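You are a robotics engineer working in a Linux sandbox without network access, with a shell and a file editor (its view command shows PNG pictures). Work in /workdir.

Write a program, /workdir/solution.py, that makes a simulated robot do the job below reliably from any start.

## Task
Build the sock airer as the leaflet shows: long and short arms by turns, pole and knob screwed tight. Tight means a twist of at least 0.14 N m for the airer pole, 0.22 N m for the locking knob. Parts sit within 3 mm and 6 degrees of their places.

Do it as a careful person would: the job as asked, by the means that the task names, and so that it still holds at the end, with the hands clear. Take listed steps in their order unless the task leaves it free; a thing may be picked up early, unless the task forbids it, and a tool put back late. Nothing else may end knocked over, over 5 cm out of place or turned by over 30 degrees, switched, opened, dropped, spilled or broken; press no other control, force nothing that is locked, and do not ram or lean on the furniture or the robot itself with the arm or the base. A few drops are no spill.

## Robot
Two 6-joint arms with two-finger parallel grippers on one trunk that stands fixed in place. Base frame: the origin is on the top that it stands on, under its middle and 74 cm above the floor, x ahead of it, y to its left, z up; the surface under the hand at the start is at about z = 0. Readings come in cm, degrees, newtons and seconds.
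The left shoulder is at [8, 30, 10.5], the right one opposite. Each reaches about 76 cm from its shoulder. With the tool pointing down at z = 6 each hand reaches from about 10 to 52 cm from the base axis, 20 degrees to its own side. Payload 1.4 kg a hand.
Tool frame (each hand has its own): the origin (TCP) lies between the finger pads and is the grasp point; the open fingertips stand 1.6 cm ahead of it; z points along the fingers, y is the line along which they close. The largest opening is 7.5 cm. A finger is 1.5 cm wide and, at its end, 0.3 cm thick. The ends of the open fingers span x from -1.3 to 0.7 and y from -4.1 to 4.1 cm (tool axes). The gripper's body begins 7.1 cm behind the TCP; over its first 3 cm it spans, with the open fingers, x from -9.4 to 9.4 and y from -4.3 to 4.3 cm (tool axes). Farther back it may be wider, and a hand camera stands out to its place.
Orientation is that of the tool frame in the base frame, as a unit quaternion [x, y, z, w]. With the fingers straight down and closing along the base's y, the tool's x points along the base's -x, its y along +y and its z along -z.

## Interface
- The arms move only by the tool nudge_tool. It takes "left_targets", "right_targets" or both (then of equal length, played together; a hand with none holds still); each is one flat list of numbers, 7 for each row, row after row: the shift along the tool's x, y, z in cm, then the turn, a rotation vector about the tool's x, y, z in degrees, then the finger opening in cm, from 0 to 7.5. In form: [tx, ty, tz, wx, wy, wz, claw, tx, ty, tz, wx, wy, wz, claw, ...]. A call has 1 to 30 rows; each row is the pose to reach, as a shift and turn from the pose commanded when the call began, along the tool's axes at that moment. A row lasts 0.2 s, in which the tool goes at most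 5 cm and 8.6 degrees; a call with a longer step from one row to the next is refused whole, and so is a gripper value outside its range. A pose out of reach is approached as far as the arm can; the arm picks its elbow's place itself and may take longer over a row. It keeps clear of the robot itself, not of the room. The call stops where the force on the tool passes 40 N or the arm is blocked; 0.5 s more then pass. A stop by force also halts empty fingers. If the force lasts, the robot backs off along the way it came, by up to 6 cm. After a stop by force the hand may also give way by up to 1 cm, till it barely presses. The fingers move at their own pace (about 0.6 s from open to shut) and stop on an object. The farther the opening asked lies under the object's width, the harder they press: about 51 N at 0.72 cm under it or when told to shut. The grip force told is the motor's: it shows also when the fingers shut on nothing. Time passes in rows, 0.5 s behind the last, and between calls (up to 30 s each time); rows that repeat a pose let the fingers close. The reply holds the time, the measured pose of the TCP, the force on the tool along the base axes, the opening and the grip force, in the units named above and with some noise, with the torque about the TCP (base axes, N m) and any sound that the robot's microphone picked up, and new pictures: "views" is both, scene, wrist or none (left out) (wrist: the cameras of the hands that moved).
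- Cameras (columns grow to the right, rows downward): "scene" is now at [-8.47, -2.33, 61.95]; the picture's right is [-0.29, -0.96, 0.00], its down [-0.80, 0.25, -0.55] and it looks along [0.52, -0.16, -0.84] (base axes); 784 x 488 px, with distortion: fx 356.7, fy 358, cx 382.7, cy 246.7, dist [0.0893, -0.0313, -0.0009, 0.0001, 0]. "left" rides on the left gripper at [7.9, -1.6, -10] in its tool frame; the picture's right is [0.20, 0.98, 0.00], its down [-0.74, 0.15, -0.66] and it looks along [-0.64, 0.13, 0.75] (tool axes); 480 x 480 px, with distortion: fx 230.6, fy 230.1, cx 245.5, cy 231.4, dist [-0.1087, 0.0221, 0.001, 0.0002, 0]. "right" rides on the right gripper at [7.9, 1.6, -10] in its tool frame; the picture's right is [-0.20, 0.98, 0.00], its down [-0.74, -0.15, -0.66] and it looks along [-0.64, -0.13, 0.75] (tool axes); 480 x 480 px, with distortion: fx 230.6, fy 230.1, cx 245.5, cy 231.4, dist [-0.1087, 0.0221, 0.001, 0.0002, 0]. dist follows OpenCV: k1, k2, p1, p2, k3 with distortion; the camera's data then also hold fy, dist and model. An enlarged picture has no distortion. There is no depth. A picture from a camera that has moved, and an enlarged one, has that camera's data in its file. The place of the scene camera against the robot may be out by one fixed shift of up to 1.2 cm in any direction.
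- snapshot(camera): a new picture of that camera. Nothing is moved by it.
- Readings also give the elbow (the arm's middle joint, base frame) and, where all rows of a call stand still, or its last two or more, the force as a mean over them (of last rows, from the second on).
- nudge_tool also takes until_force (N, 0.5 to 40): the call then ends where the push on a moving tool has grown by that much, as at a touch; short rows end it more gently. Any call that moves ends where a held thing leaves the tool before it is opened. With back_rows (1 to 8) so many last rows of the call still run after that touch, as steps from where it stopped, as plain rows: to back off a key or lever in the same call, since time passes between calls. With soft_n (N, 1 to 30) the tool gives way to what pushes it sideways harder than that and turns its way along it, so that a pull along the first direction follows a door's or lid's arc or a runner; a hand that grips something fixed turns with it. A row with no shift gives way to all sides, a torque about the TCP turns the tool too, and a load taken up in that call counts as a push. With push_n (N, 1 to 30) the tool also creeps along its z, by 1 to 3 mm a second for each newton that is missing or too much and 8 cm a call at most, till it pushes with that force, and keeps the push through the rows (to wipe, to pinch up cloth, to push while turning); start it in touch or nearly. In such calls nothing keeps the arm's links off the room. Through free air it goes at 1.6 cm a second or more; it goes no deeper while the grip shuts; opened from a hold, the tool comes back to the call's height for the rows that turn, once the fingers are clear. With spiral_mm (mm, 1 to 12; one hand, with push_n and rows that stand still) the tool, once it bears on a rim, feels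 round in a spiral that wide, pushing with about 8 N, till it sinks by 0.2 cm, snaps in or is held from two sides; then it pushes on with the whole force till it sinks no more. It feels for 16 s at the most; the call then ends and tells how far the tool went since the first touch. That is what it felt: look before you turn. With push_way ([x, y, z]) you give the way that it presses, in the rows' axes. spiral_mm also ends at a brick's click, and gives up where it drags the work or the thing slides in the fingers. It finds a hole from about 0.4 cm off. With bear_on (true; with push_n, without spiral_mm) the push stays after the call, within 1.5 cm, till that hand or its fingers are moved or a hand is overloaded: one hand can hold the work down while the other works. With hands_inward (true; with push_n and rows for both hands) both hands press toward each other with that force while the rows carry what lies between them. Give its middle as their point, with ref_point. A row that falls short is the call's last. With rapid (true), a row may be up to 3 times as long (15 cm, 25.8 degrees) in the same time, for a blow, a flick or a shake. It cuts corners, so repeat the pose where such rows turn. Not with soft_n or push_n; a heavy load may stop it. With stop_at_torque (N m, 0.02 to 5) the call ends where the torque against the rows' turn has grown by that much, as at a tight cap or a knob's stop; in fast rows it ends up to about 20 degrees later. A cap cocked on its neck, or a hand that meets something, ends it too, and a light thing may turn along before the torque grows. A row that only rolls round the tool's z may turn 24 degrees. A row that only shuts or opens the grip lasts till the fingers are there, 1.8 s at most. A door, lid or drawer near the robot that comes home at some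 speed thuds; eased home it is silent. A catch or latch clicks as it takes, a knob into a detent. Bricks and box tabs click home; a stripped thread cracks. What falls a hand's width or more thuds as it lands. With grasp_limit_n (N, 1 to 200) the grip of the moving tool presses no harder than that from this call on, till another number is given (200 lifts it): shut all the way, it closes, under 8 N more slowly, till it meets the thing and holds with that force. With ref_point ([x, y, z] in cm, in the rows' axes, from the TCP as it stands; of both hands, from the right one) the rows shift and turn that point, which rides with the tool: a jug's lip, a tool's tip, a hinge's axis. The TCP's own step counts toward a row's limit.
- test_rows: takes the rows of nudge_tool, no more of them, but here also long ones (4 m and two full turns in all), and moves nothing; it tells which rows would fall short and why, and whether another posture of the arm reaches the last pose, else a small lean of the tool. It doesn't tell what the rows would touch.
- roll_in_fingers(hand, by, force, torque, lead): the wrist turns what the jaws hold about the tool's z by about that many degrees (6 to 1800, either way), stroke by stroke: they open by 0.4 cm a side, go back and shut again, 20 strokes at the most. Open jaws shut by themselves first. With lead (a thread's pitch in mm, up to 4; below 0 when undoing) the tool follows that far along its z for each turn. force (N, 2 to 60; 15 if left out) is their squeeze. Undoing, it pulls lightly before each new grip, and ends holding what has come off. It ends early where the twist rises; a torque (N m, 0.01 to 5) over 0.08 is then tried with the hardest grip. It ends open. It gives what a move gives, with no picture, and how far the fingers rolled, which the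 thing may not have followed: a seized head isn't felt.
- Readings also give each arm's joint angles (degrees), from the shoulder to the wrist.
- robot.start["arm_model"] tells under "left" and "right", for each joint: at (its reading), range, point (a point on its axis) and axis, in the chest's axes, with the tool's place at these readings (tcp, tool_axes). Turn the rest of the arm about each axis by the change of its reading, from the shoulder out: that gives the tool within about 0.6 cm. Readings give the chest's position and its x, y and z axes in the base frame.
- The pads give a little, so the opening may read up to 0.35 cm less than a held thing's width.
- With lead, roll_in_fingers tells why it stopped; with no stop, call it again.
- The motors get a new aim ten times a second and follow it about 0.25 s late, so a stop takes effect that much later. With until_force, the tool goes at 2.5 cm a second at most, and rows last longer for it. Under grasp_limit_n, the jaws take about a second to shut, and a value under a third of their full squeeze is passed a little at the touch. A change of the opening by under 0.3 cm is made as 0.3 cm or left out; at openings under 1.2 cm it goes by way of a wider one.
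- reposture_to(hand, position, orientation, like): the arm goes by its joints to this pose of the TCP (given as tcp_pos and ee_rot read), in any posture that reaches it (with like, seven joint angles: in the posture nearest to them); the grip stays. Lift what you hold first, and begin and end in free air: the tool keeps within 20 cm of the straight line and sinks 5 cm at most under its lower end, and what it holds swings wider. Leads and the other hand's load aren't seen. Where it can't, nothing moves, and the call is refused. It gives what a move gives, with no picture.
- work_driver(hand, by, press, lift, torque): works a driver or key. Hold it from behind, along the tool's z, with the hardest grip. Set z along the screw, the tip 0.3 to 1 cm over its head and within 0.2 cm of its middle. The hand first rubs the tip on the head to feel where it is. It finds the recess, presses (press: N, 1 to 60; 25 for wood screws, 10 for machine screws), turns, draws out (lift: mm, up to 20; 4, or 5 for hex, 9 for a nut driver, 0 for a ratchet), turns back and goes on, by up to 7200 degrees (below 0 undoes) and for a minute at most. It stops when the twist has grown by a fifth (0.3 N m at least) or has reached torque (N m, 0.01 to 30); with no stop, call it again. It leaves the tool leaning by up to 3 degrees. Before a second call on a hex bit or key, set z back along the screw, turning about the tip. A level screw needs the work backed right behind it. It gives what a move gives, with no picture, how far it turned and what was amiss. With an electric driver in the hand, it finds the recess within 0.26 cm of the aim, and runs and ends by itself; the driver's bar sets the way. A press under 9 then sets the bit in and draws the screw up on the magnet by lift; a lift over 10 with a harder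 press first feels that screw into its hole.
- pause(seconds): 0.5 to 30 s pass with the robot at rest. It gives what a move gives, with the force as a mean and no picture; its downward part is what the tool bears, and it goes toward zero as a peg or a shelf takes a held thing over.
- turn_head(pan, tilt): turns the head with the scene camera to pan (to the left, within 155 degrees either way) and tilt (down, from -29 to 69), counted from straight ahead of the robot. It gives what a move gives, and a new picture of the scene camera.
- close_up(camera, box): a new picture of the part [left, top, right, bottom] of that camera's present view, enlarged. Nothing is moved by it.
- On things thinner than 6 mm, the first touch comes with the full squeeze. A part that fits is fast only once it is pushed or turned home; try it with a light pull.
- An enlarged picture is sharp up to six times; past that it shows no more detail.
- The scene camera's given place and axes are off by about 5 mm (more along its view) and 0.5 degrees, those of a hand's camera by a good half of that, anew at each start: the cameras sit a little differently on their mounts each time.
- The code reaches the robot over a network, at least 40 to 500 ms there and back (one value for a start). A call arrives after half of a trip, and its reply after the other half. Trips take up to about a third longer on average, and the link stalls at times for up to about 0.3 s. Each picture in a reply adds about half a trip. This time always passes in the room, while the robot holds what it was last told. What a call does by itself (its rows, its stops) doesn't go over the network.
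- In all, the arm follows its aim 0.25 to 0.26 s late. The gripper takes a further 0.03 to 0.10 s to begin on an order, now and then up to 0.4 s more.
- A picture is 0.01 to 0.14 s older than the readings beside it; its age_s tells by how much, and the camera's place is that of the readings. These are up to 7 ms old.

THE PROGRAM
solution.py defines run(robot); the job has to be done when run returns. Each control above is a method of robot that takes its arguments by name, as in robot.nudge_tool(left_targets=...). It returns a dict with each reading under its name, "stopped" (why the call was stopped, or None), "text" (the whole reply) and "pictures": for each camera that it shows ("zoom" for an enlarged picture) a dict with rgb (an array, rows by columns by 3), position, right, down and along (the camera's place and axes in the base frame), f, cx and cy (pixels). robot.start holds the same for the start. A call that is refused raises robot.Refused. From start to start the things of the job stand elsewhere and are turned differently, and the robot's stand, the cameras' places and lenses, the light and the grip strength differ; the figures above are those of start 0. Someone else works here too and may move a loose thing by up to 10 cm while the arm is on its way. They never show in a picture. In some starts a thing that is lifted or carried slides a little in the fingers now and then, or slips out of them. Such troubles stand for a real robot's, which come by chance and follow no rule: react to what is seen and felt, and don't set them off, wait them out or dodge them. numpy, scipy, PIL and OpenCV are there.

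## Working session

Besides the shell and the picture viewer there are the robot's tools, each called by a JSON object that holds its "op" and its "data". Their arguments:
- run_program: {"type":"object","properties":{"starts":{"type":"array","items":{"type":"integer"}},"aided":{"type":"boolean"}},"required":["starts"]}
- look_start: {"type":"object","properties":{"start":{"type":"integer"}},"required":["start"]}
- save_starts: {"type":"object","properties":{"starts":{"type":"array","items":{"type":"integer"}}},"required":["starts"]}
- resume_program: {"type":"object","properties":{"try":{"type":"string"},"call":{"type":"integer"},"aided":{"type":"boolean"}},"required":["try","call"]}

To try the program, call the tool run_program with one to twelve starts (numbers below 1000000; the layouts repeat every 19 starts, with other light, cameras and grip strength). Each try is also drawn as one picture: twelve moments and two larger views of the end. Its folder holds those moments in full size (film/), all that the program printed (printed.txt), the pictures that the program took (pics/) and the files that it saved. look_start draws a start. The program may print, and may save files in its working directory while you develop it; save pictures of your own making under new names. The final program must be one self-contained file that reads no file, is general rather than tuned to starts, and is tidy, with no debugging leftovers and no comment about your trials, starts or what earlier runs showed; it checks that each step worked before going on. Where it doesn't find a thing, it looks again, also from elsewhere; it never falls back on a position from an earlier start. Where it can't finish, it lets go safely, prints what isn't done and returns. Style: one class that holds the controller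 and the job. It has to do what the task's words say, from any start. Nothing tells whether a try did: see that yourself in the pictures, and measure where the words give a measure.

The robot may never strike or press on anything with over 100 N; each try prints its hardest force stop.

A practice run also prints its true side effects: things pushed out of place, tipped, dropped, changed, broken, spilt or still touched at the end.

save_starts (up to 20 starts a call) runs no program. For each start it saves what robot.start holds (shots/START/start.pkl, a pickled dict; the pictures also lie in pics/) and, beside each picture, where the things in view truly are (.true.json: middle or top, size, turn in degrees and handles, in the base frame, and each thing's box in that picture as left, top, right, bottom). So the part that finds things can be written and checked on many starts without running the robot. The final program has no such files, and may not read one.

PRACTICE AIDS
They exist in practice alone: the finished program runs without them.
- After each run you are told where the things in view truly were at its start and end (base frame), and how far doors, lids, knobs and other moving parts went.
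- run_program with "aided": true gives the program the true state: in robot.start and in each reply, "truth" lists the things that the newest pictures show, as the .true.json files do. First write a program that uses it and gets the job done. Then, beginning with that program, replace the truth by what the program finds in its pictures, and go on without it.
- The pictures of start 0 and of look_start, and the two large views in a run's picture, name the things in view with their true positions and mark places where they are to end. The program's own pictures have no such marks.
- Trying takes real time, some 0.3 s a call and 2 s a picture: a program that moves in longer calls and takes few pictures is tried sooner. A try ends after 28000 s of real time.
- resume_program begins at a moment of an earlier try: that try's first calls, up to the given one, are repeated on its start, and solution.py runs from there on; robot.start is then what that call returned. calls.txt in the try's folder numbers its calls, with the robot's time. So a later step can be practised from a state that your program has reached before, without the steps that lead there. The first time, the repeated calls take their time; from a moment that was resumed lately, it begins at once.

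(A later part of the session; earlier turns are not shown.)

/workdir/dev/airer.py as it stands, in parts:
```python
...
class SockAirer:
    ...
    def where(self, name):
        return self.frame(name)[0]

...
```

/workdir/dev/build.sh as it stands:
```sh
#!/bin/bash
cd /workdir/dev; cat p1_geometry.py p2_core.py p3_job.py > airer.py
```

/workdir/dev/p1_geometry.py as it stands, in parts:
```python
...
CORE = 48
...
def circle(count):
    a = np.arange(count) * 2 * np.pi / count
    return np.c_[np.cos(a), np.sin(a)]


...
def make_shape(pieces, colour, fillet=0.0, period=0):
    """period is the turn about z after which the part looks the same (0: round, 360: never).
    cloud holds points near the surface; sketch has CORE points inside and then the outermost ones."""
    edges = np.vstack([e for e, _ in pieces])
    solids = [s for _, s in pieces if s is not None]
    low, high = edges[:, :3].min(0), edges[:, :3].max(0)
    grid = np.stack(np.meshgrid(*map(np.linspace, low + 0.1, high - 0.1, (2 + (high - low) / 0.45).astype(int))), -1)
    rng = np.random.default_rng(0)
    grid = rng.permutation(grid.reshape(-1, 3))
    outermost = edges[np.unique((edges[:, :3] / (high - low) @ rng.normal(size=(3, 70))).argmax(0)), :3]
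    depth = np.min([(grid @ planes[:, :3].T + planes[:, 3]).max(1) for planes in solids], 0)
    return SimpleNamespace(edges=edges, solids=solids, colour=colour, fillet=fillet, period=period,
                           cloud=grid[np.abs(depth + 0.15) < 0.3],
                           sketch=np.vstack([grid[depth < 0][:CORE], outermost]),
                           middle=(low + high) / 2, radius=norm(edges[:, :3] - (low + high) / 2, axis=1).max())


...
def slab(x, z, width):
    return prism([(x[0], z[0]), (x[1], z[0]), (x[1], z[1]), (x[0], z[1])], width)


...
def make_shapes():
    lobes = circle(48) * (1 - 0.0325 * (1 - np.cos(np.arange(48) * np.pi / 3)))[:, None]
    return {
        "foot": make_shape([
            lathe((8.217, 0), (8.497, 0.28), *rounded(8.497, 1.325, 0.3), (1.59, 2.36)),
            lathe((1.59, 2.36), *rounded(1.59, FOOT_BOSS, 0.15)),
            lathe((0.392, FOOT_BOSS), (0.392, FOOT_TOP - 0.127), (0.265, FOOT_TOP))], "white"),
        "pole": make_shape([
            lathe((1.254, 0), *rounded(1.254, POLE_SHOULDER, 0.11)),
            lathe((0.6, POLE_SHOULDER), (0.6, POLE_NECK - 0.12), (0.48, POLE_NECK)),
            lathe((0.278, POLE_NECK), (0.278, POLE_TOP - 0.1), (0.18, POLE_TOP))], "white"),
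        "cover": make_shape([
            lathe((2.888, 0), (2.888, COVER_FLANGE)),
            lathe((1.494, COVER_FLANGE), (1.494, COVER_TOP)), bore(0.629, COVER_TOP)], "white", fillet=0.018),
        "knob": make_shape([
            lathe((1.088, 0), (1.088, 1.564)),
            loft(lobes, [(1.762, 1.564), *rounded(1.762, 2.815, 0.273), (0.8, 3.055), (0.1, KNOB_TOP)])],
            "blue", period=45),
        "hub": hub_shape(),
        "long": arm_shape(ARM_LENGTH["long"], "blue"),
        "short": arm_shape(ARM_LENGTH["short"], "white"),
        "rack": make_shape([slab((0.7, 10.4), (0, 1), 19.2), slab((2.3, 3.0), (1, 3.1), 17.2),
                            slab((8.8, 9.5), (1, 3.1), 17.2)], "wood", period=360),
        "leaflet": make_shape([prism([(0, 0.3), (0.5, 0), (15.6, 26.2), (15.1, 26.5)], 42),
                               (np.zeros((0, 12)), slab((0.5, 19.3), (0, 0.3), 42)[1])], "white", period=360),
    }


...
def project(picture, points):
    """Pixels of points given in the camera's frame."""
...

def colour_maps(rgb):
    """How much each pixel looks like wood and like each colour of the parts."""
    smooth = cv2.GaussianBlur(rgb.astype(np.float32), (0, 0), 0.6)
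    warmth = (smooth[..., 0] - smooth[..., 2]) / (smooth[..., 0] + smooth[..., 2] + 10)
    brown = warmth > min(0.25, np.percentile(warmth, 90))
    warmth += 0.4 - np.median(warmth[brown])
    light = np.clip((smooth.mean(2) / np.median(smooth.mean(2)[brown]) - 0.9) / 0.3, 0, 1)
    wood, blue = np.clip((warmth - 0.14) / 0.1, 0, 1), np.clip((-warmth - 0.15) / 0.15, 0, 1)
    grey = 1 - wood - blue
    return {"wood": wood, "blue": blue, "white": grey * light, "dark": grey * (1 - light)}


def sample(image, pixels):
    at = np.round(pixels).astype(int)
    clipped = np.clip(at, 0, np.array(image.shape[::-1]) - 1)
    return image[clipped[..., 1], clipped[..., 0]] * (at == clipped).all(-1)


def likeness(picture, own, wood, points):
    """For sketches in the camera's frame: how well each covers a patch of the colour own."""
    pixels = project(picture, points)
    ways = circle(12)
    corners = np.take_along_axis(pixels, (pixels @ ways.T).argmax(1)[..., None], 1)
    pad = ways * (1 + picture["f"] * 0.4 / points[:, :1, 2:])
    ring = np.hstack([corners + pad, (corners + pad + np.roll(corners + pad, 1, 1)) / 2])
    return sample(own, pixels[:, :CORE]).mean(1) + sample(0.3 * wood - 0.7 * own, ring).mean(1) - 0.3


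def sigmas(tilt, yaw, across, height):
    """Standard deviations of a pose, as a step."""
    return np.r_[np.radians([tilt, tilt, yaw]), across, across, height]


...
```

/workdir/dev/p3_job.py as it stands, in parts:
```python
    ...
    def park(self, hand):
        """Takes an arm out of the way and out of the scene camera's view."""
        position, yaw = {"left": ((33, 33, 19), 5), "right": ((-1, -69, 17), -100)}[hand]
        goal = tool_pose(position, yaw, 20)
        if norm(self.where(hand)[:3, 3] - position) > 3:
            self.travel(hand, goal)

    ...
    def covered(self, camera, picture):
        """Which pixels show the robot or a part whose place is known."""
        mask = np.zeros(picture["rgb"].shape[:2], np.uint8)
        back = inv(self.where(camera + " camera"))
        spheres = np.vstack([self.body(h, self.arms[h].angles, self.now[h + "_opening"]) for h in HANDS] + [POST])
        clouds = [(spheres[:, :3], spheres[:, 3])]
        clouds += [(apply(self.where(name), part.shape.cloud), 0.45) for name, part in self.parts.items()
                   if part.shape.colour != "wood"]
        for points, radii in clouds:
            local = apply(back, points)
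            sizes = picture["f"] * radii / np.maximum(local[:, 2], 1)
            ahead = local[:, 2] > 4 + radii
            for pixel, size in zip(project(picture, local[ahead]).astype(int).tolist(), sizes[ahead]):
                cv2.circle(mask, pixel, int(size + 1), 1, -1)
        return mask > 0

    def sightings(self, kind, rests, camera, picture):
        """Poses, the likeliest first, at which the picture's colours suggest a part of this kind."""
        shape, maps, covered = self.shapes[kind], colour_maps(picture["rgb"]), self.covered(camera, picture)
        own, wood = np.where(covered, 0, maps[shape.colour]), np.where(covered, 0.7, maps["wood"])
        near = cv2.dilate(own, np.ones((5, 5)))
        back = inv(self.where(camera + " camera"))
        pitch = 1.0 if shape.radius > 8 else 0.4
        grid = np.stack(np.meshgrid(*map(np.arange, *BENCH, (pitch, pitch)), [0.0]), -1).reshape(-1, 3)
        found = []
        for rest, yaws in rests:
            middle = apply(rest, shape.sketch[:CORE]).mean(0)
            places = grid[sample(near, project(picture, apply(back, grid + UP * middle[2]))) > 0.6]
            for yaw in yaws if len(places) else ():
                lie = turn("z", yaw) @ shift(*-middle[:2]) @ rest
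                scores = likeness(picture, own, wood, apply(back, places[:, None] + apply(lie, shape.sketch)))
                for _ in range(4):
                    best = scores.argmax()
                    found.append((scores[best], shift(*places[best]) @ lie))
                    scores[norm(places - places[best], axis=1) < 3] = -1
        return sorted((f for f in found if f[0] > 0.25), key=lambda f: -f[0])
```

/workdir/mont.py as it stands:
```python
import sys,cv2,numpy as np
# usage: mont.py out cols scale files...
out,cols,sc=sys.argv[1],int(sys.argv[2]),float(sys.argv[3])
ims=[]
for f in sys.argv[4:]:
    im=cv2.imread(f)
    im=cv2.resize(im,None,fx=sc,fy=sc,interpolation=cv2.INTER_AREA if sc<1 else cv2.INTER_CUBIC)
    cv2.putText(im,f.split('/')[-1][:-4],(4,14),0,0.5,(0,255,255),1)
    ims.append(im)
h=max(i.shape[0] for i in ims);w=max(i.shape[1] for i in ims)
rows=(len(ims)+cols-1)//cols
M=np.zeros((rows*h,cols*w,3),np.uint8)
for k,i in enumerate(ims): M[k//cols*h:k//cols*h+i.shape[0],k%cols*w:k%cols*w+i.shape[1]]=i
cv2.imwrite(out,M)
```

View /workdir/pics/m.png

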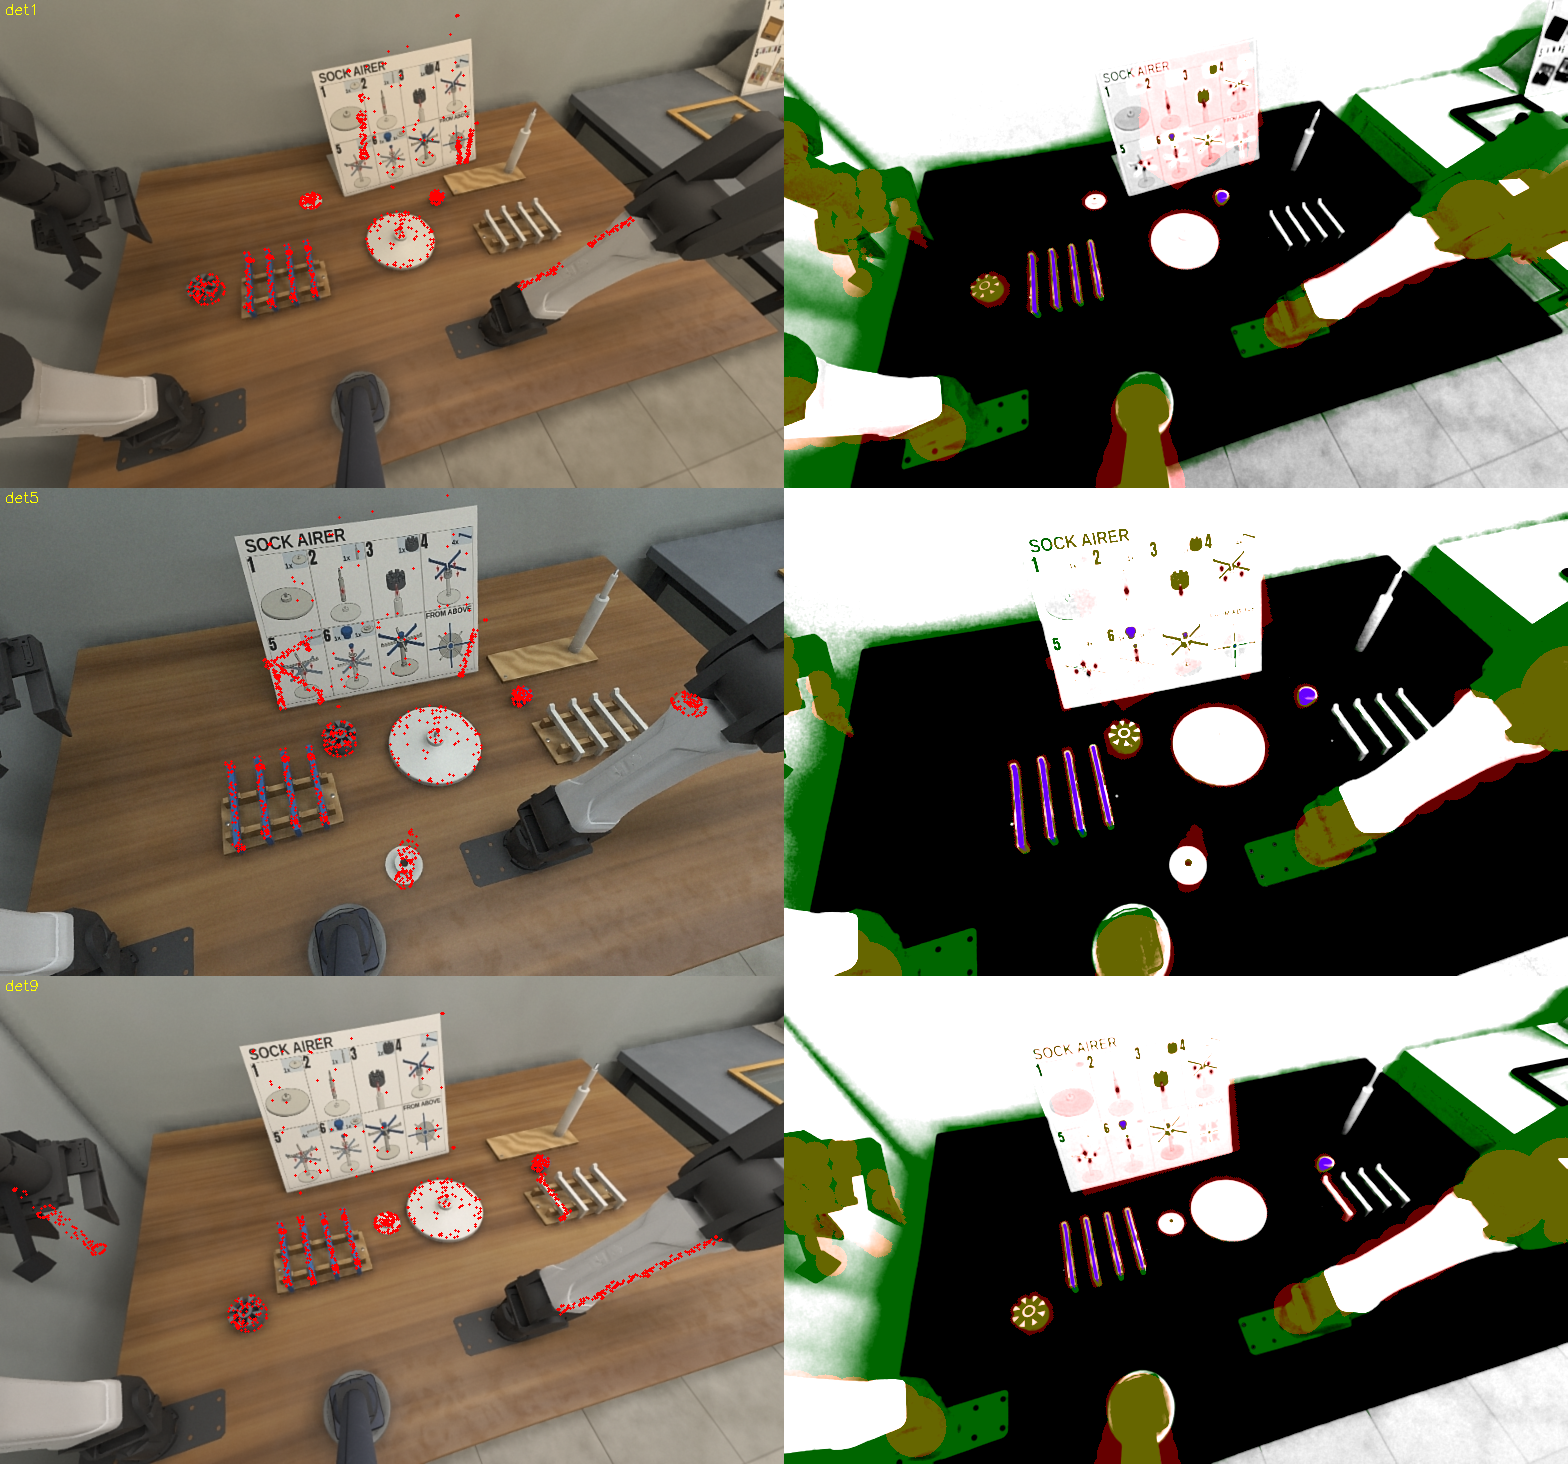

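```bash
cd /workdir; python3 - <<'EOF'
s=open('dev/p1_geometry.py').read()
a=s.index('def colour_maps'); b=s.index('def sample(')
s=s[:a]+'''def colour_maps(rgb):
    """How much each pixel looks like wood and like each colour of the things."""
    def ramp(values, low, high):
        return np.clip((values - low) / (high - low), 0, 1)

    smooth = cv2.GaussianBlur(rgb.astype(np.float32), (0, 0), 0.6)
    warmth = (smooth[..., 0] - smooth[..., 2]) / (smooth[..., 0] + smooth[..., 2] + 10)
    brown, light = warmth >= min(0.25, np.percentile(warmth, 90)), smooth.mean(2)
    warmth += 0.4 - np.median(warmth[brown])
    wood, blue = ramp(warmth, 0.18, 0.28), ramp(-warmth, 0.05, 0.2)
    grey, pale = 1 - wood - blue, ramp(light / np.median(light[brown]), 0.8, 1.05)
    return {"wood": wood, "blue": blue, "white": grey * pale, "dark": grey * (1 - pale),
            "paper": grey * ramp(light / np.percentile(light, 98.5), 0.72, 0.85)}


'''+s[b:]
a=s.index('def likeness'); b=s.index('def sigmas(')
s=s[:a]+'''def likeness(picture, inside, around, sketches):
    """For sketches in the camera's frame: the mean of one map over each and of another round it."""
    pixels = project(picture, sketches)
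    ways = circle(12)
    corners = np.take_along_axis(pixels, (pixels @ ways.T).argmax(1)[..., None], 1)
    corners += ways * (1.5 + picture["f"] * 0.4 / sketches[:, :1, 2:])
    sides = np.roll(corners, 1, 1) - corners
    ring = np.mean([sample(around, corners + t * sides) for t in (0.1, 0.3, 0.5, 0.7, 0.9)], 0)
    return sample(inside, pixels[:, :CORE]).mean(1) + np.average(ring, 1, norm(sides, axis=2))


'''+s[b:]
s=s.replace('''(np.zeros((0, 12)), slab((0.5, 19.3), (0, 0.3), 42)[1])], "white"''','''(np.zeros((0, 12)), slab((0.5, 19.3), (0, 0.3), 42)[1])], "paper"''')
s=s.replace('np.vstack([grid[depth < 0][:CORE], outermost])','np.vstack([grid[depth <= np.percentile(depth[depth < 0], 70)][:CORE], outermost])')
open('dev/p1_geometry.py','w').write(s)
s=open('dev/p3_job.py').read()
s=s.replace('''        own, wood = np.where(covered, 0, maps[shape.colour]), np.where(covered, 0.7, maps["wood"])
''','''        own = maps[shape.colour] * ~covered
        around = 0.3 * (maps["wood"] - 1) - 0.7 * maps[shape.colour]
''').replace('likeness(picture, own, wood,','likeness(picture, own, around,').replace('clouds = [(spheres[:, :3], spheres[:, 3])]','clouds = [(spheres[:, :3], spheres[:, 3] + 0.6)]').replace('((-1, -69, 17), -100)','((-10, -66, 17), -114)')
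open('dev/p3_job.py','w').write(s)
EOF
bash dev/build.sh; python3 /tmp/det.py; python3 mont.py pics/m.png 1 1 pics/det{1,5,9}.png
```

```text
0 0.1s 4.4s lea:0.66/0.47 e99.0 y2 | foo:0.84/0.51 e0.7 | pol:0.86/0.71 e0.7 | hub:0.85/0.59 e1.1 | cov:0.97/0.47 e0.9 | lon:0.88/0.87 e0.8 y180 | lon:0.87/0.84 e0.9 y180 | lon:0.84/0.84 e0.6 y180 | lon:0.84/0.68 e0.6 y180 | sho:0.93/0.93 e1.0 y0 | sho:0.93/0.92 e0.5 y0 | sho:0.92/0.88 e0.5 y0 | sho:0.88/0.62 e1.0 y0 | kno:0.95/0.00 e0.2
1 0.1s 4.8s lea:0.64/0.56 e1.1 y6 | foo:0.85/0.54 e1.0 | pol:0.75/0.59 e3.5 | hub:0.82/0.61 e1.8 | cov:0.99/0.46 e1.1 | lon:0.95/0.94 e0.9 y180 | lon:0.94/0.91 e0.9 y180 | lon:0.91/0.91 e1.5 y180 | lon:0.91/0.76 e1.5 y180 | sho:0.93/0.92 e2.6 y0 | sho:0.92/0.90 e2.3 y0 | sho:0.90/0.88 e2.3 y0 | sho:0.88/0.61 e2.1 y0 | kno:0.93/0.00 e1.0
2 0.1s 3.6s lea:0.64/0.54 e99.0 y2 | foo:0.84/0.52 e0.7 | pol:0.78/0.67 e2.1 | hub:0.79/0.73 e0.8 | cov:0.96/0.50 e0.8 | lon:0.97/0.96 e0.9 y180 | lon:0.96/0.95 e1.3 y180 | lon:0.95/0.95 e0.9 y180 | lon:0.95/0.77 e0.9 y180 | sho:0.96/0.96 e0.4 y0 | sho:0.96/0.95 e0.4 y0 | sho:0.95/0.95 e0.4 y0 | sho:0.95/0.65 e0.6 y0 | kno:0.93/0.00 e0.5
3 0.1s 4.9s lea:0.59/0.51 e99.0 y2 | foo:0.84/0.53 e1.3 | pol:0.89/0.70 e1.6 | hub:0.75/0.57 e1.5 | cov:0.94/0.51 e1.4 | lon:0.96/0.95 e2.0 y180 | lon:0.95/0.94 e1.6 y180 | lon:0.94/0.93 e1.7 y0 | lon:0.93/0.79 e1.2 y180 | sho:0.97/0.95 e0.5 y0 | sho:0.95/0.94 e0.8 y0 | sho:0.94/0.93 e0.8 y0 | sho:0.93/0.63 e0.9 y0 | kno:0.89/0.00 e1.2
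4 0.1s 3.4s lea:0.56/0.54 e99.0 y-2 | foo:0.81/0.53 e0.9 | pol:0.88/0.72 e2.9 | hub:0.75/0.55 e0.6 | cov:0.93/0.49 e0.6 | lon:0.92/0.89 e0.6 y180 | lon:0.89/0.87 e0.5 y180 | lon:0.87/0.82 e1.3 y180 | lon:0.82/0.68 e0.6 y180 | sho:0.96/0.95 e1.3 y0 | sho:0.95/0.94 e1.3 y0 | sho:0.94/0.93 e1.3 y0 | sho:0.93/0.63 e1.3 y0 | kno:0.66/0.00 e0.6
5 0.1s 5.6s lea:0.54/0.50 e1.2 y-2 | foo:0.88/0.53 e0.9 | pol:0.86/0.62 e1.5 | hub:0.75/0.73 e39.1 | cov:0.86/0.52 e0.7 | lon:0.96/0.95 e0.3 y180 | lon:0.95/0.95 e0.3 y180 | lon:0.95/0.93 e0.6 y180 | lon:0.93/0.75 e0.3 y180 | sho:0.96/0.96 e1.1 y0 | sho:0.96/0.81 e1.1 y0 | sho:0.81/0.69 e0.7 y0 | sho:0.69/0.56 e1.9 y0 | kno:0.98/0.00 e0.8
6 0.1s 4.3s lea:0.60/0.51 e99.0 y2 | foo:0.80/0.53 e0.4 | pol:0.79/0.67 e0.7 | hub:0.83/0.56 e0.3 | cov:0.89/0.50 e0.6 | lon:0.95/0.94 e0.9 y180 | lon:0.94/0.89 e0.5 y180 | lon:0.89/0.82 e0.9 y180 | lon:0.82/0.67 e0.5 y180 | sho:0.94/0.92 e0.4 y0 | sho:0.92/0.92 e0.4 y0 | sho:0.92/0.90 e0.5 y0 | sho:0.90/0.62 e0.4 y0 | kno:0.92/0.00 e0.4
7 0.1s 3.5s lea:0.69/0.53 e99.0 y6 | foo:0.95/0.53 e0.7 | pol:0.77/0.64 e2.9 | hub:0.86/0.60 e0.3 | cov:0.96/0.45 e0.8 | lon:0.91/0.89 e0.4 y0 | lon:0.89/0.88 e0.9 y180 | lon:0.88/0.83 e0.6 y180 | lon:0.83/0.70 e0.6 y180 | sho:0.89/0.87 e1.0 y0 | sho:0.87/0.87 e1.5 y0 | sho:0.87/0.87 e1.5 y0 | sho:0.87/0.60 e1.2 y0 | kno:0.86/0.00 e0.4
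8 0.1s 8.5s lea:0.60/0.55 e99.0 y-2 | foo:0.81/0.54 e0.9 | pol:0.71/0.64 e4.9 | hub:0.84/0.58 e0.6 | cov:1.00/0.54 e0.7 | lon:0.90/0.84 e0.9 y180 | lon:0.84/0.76 e1.5 y180 | lon:0.76/0.75 e0.9 y180 | lon:0.75/0.66 e0.6 y180 | sho:0.95/0.95 e1.0 y0 | sho:0.95/0.94 e1.0 y0 | sho:0.94/0.94 e1.0 y0 | sho:0.94/0.65 e1.0 y0 | kno:0.91/0.00 e1.2
9 0.1s 7.9s lea:0.54/0.53 e1.5 y-2 | foo:0.68/0.52 e0.7 | pol:0.71/0.58 e6.5 | hub:0.71/0.56 e0.9 | cov:0.94/0.55 e0.9 | lon:0.92/0.88 e0.4 y180 | lon:0.88/0.81 e0.5 y0 | lon:0.81/0.78 e0.8 y180 | lon:0.78/0.70 e0.4 y180 | sho:0.95/0.93 e2.1 y0 | sho:0.93/0.92 e2.1 y0 | sho:0.92/0.90 e2.1 y0 | sho:0.90/0.62 e2.1 y0 | kno:0.94/0.00 e1.1
10 0.1s 4.2s lea:0.66/0.50 e99.0 y10 | foo:0.94/0.53 e0.4 | pol:0.81/0.65 e2.9 | hub:0.90/0.57 e0.3 | cov:0.95/0.47 e0.1 | lon:0.95/0.94 e0.4 y180 | lon:0.94/0.91 e0.4 y180 | lon:0.91/0.90 e0.6 y180 | lon:0.90/0.77 e0.6 y180 | sho:0.94/0.94 e0.9 y0 | sho:0.94/0.93 e0.9 y0 | sho:0.93/0.88 e0.9 y0 | sho:0.88/0.65 e0.9 y0 | kno:0.92/0.00 e0.8
11 0.1s 4.3s lea:0.63/0.49 e99.0 y-6 | foo:0.84/0.53 e0.7 | pol:0.72/0.62 e2.1 | hub:0.87/0.59 e0.8 | cov:0.96/0.49 e0.7 | lon:0.89/0.88 e0.8 y180 | lon:0.88/0.84 e0.9 y180 | lon:0.84/0.78 e0.8 y180 | lon:0.78/0.64 e0.9 y180 | sho:0.96/0.94 e0.9 y0 | sho:0.94/0.91 e0.9 y0 | sho:0.91/0.91 e0.9 y0 | sho:0.91/0.66 e1.2 y0 | kno:0.88/0.00 e1.0
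```

```bash
cd /workdir; ls; ls dev; wc -l dev/*.py
```

```text
dev
mont.py
pics
runs
shots
solution.py
start0
__pycache__
airer.py
build.sh
c2.py
calib.py
calib2.py
dbg.py
ex.py
fing.py
fing2.py
geo.py
kerr.pkl
kerr.py
kin.py
kreg.py
p1_geometry.py
p1_old.py
p2_core.py
p2_old.py
p3_job.py
par.pkl
reach.py
rec.py
s007.py
s010.py
   891 dev/airer.py
     9 dev/c2.py
    55 dev/calib.py
    83 dev/calib2.py
    32 dev/dbg.py
    23 dev/ex.py
    19 dev/fing.py
    28 dev/fing2.py
   135 dev/geo.py
    22 dev/kerr.py
    41 dev/kin.py
    27 dev/kreg.py
   445 dev/p1_geometry.py
   372 dev/p1_old.py
   389 dev/p2_core.py
   330 dev/p2_old.py
    57 dev/p3_job.py
    17 dev/reach.py
    51 dev/rec.py
    33 dev/s007.py
    71 dev/s010.py
  3130 total
```

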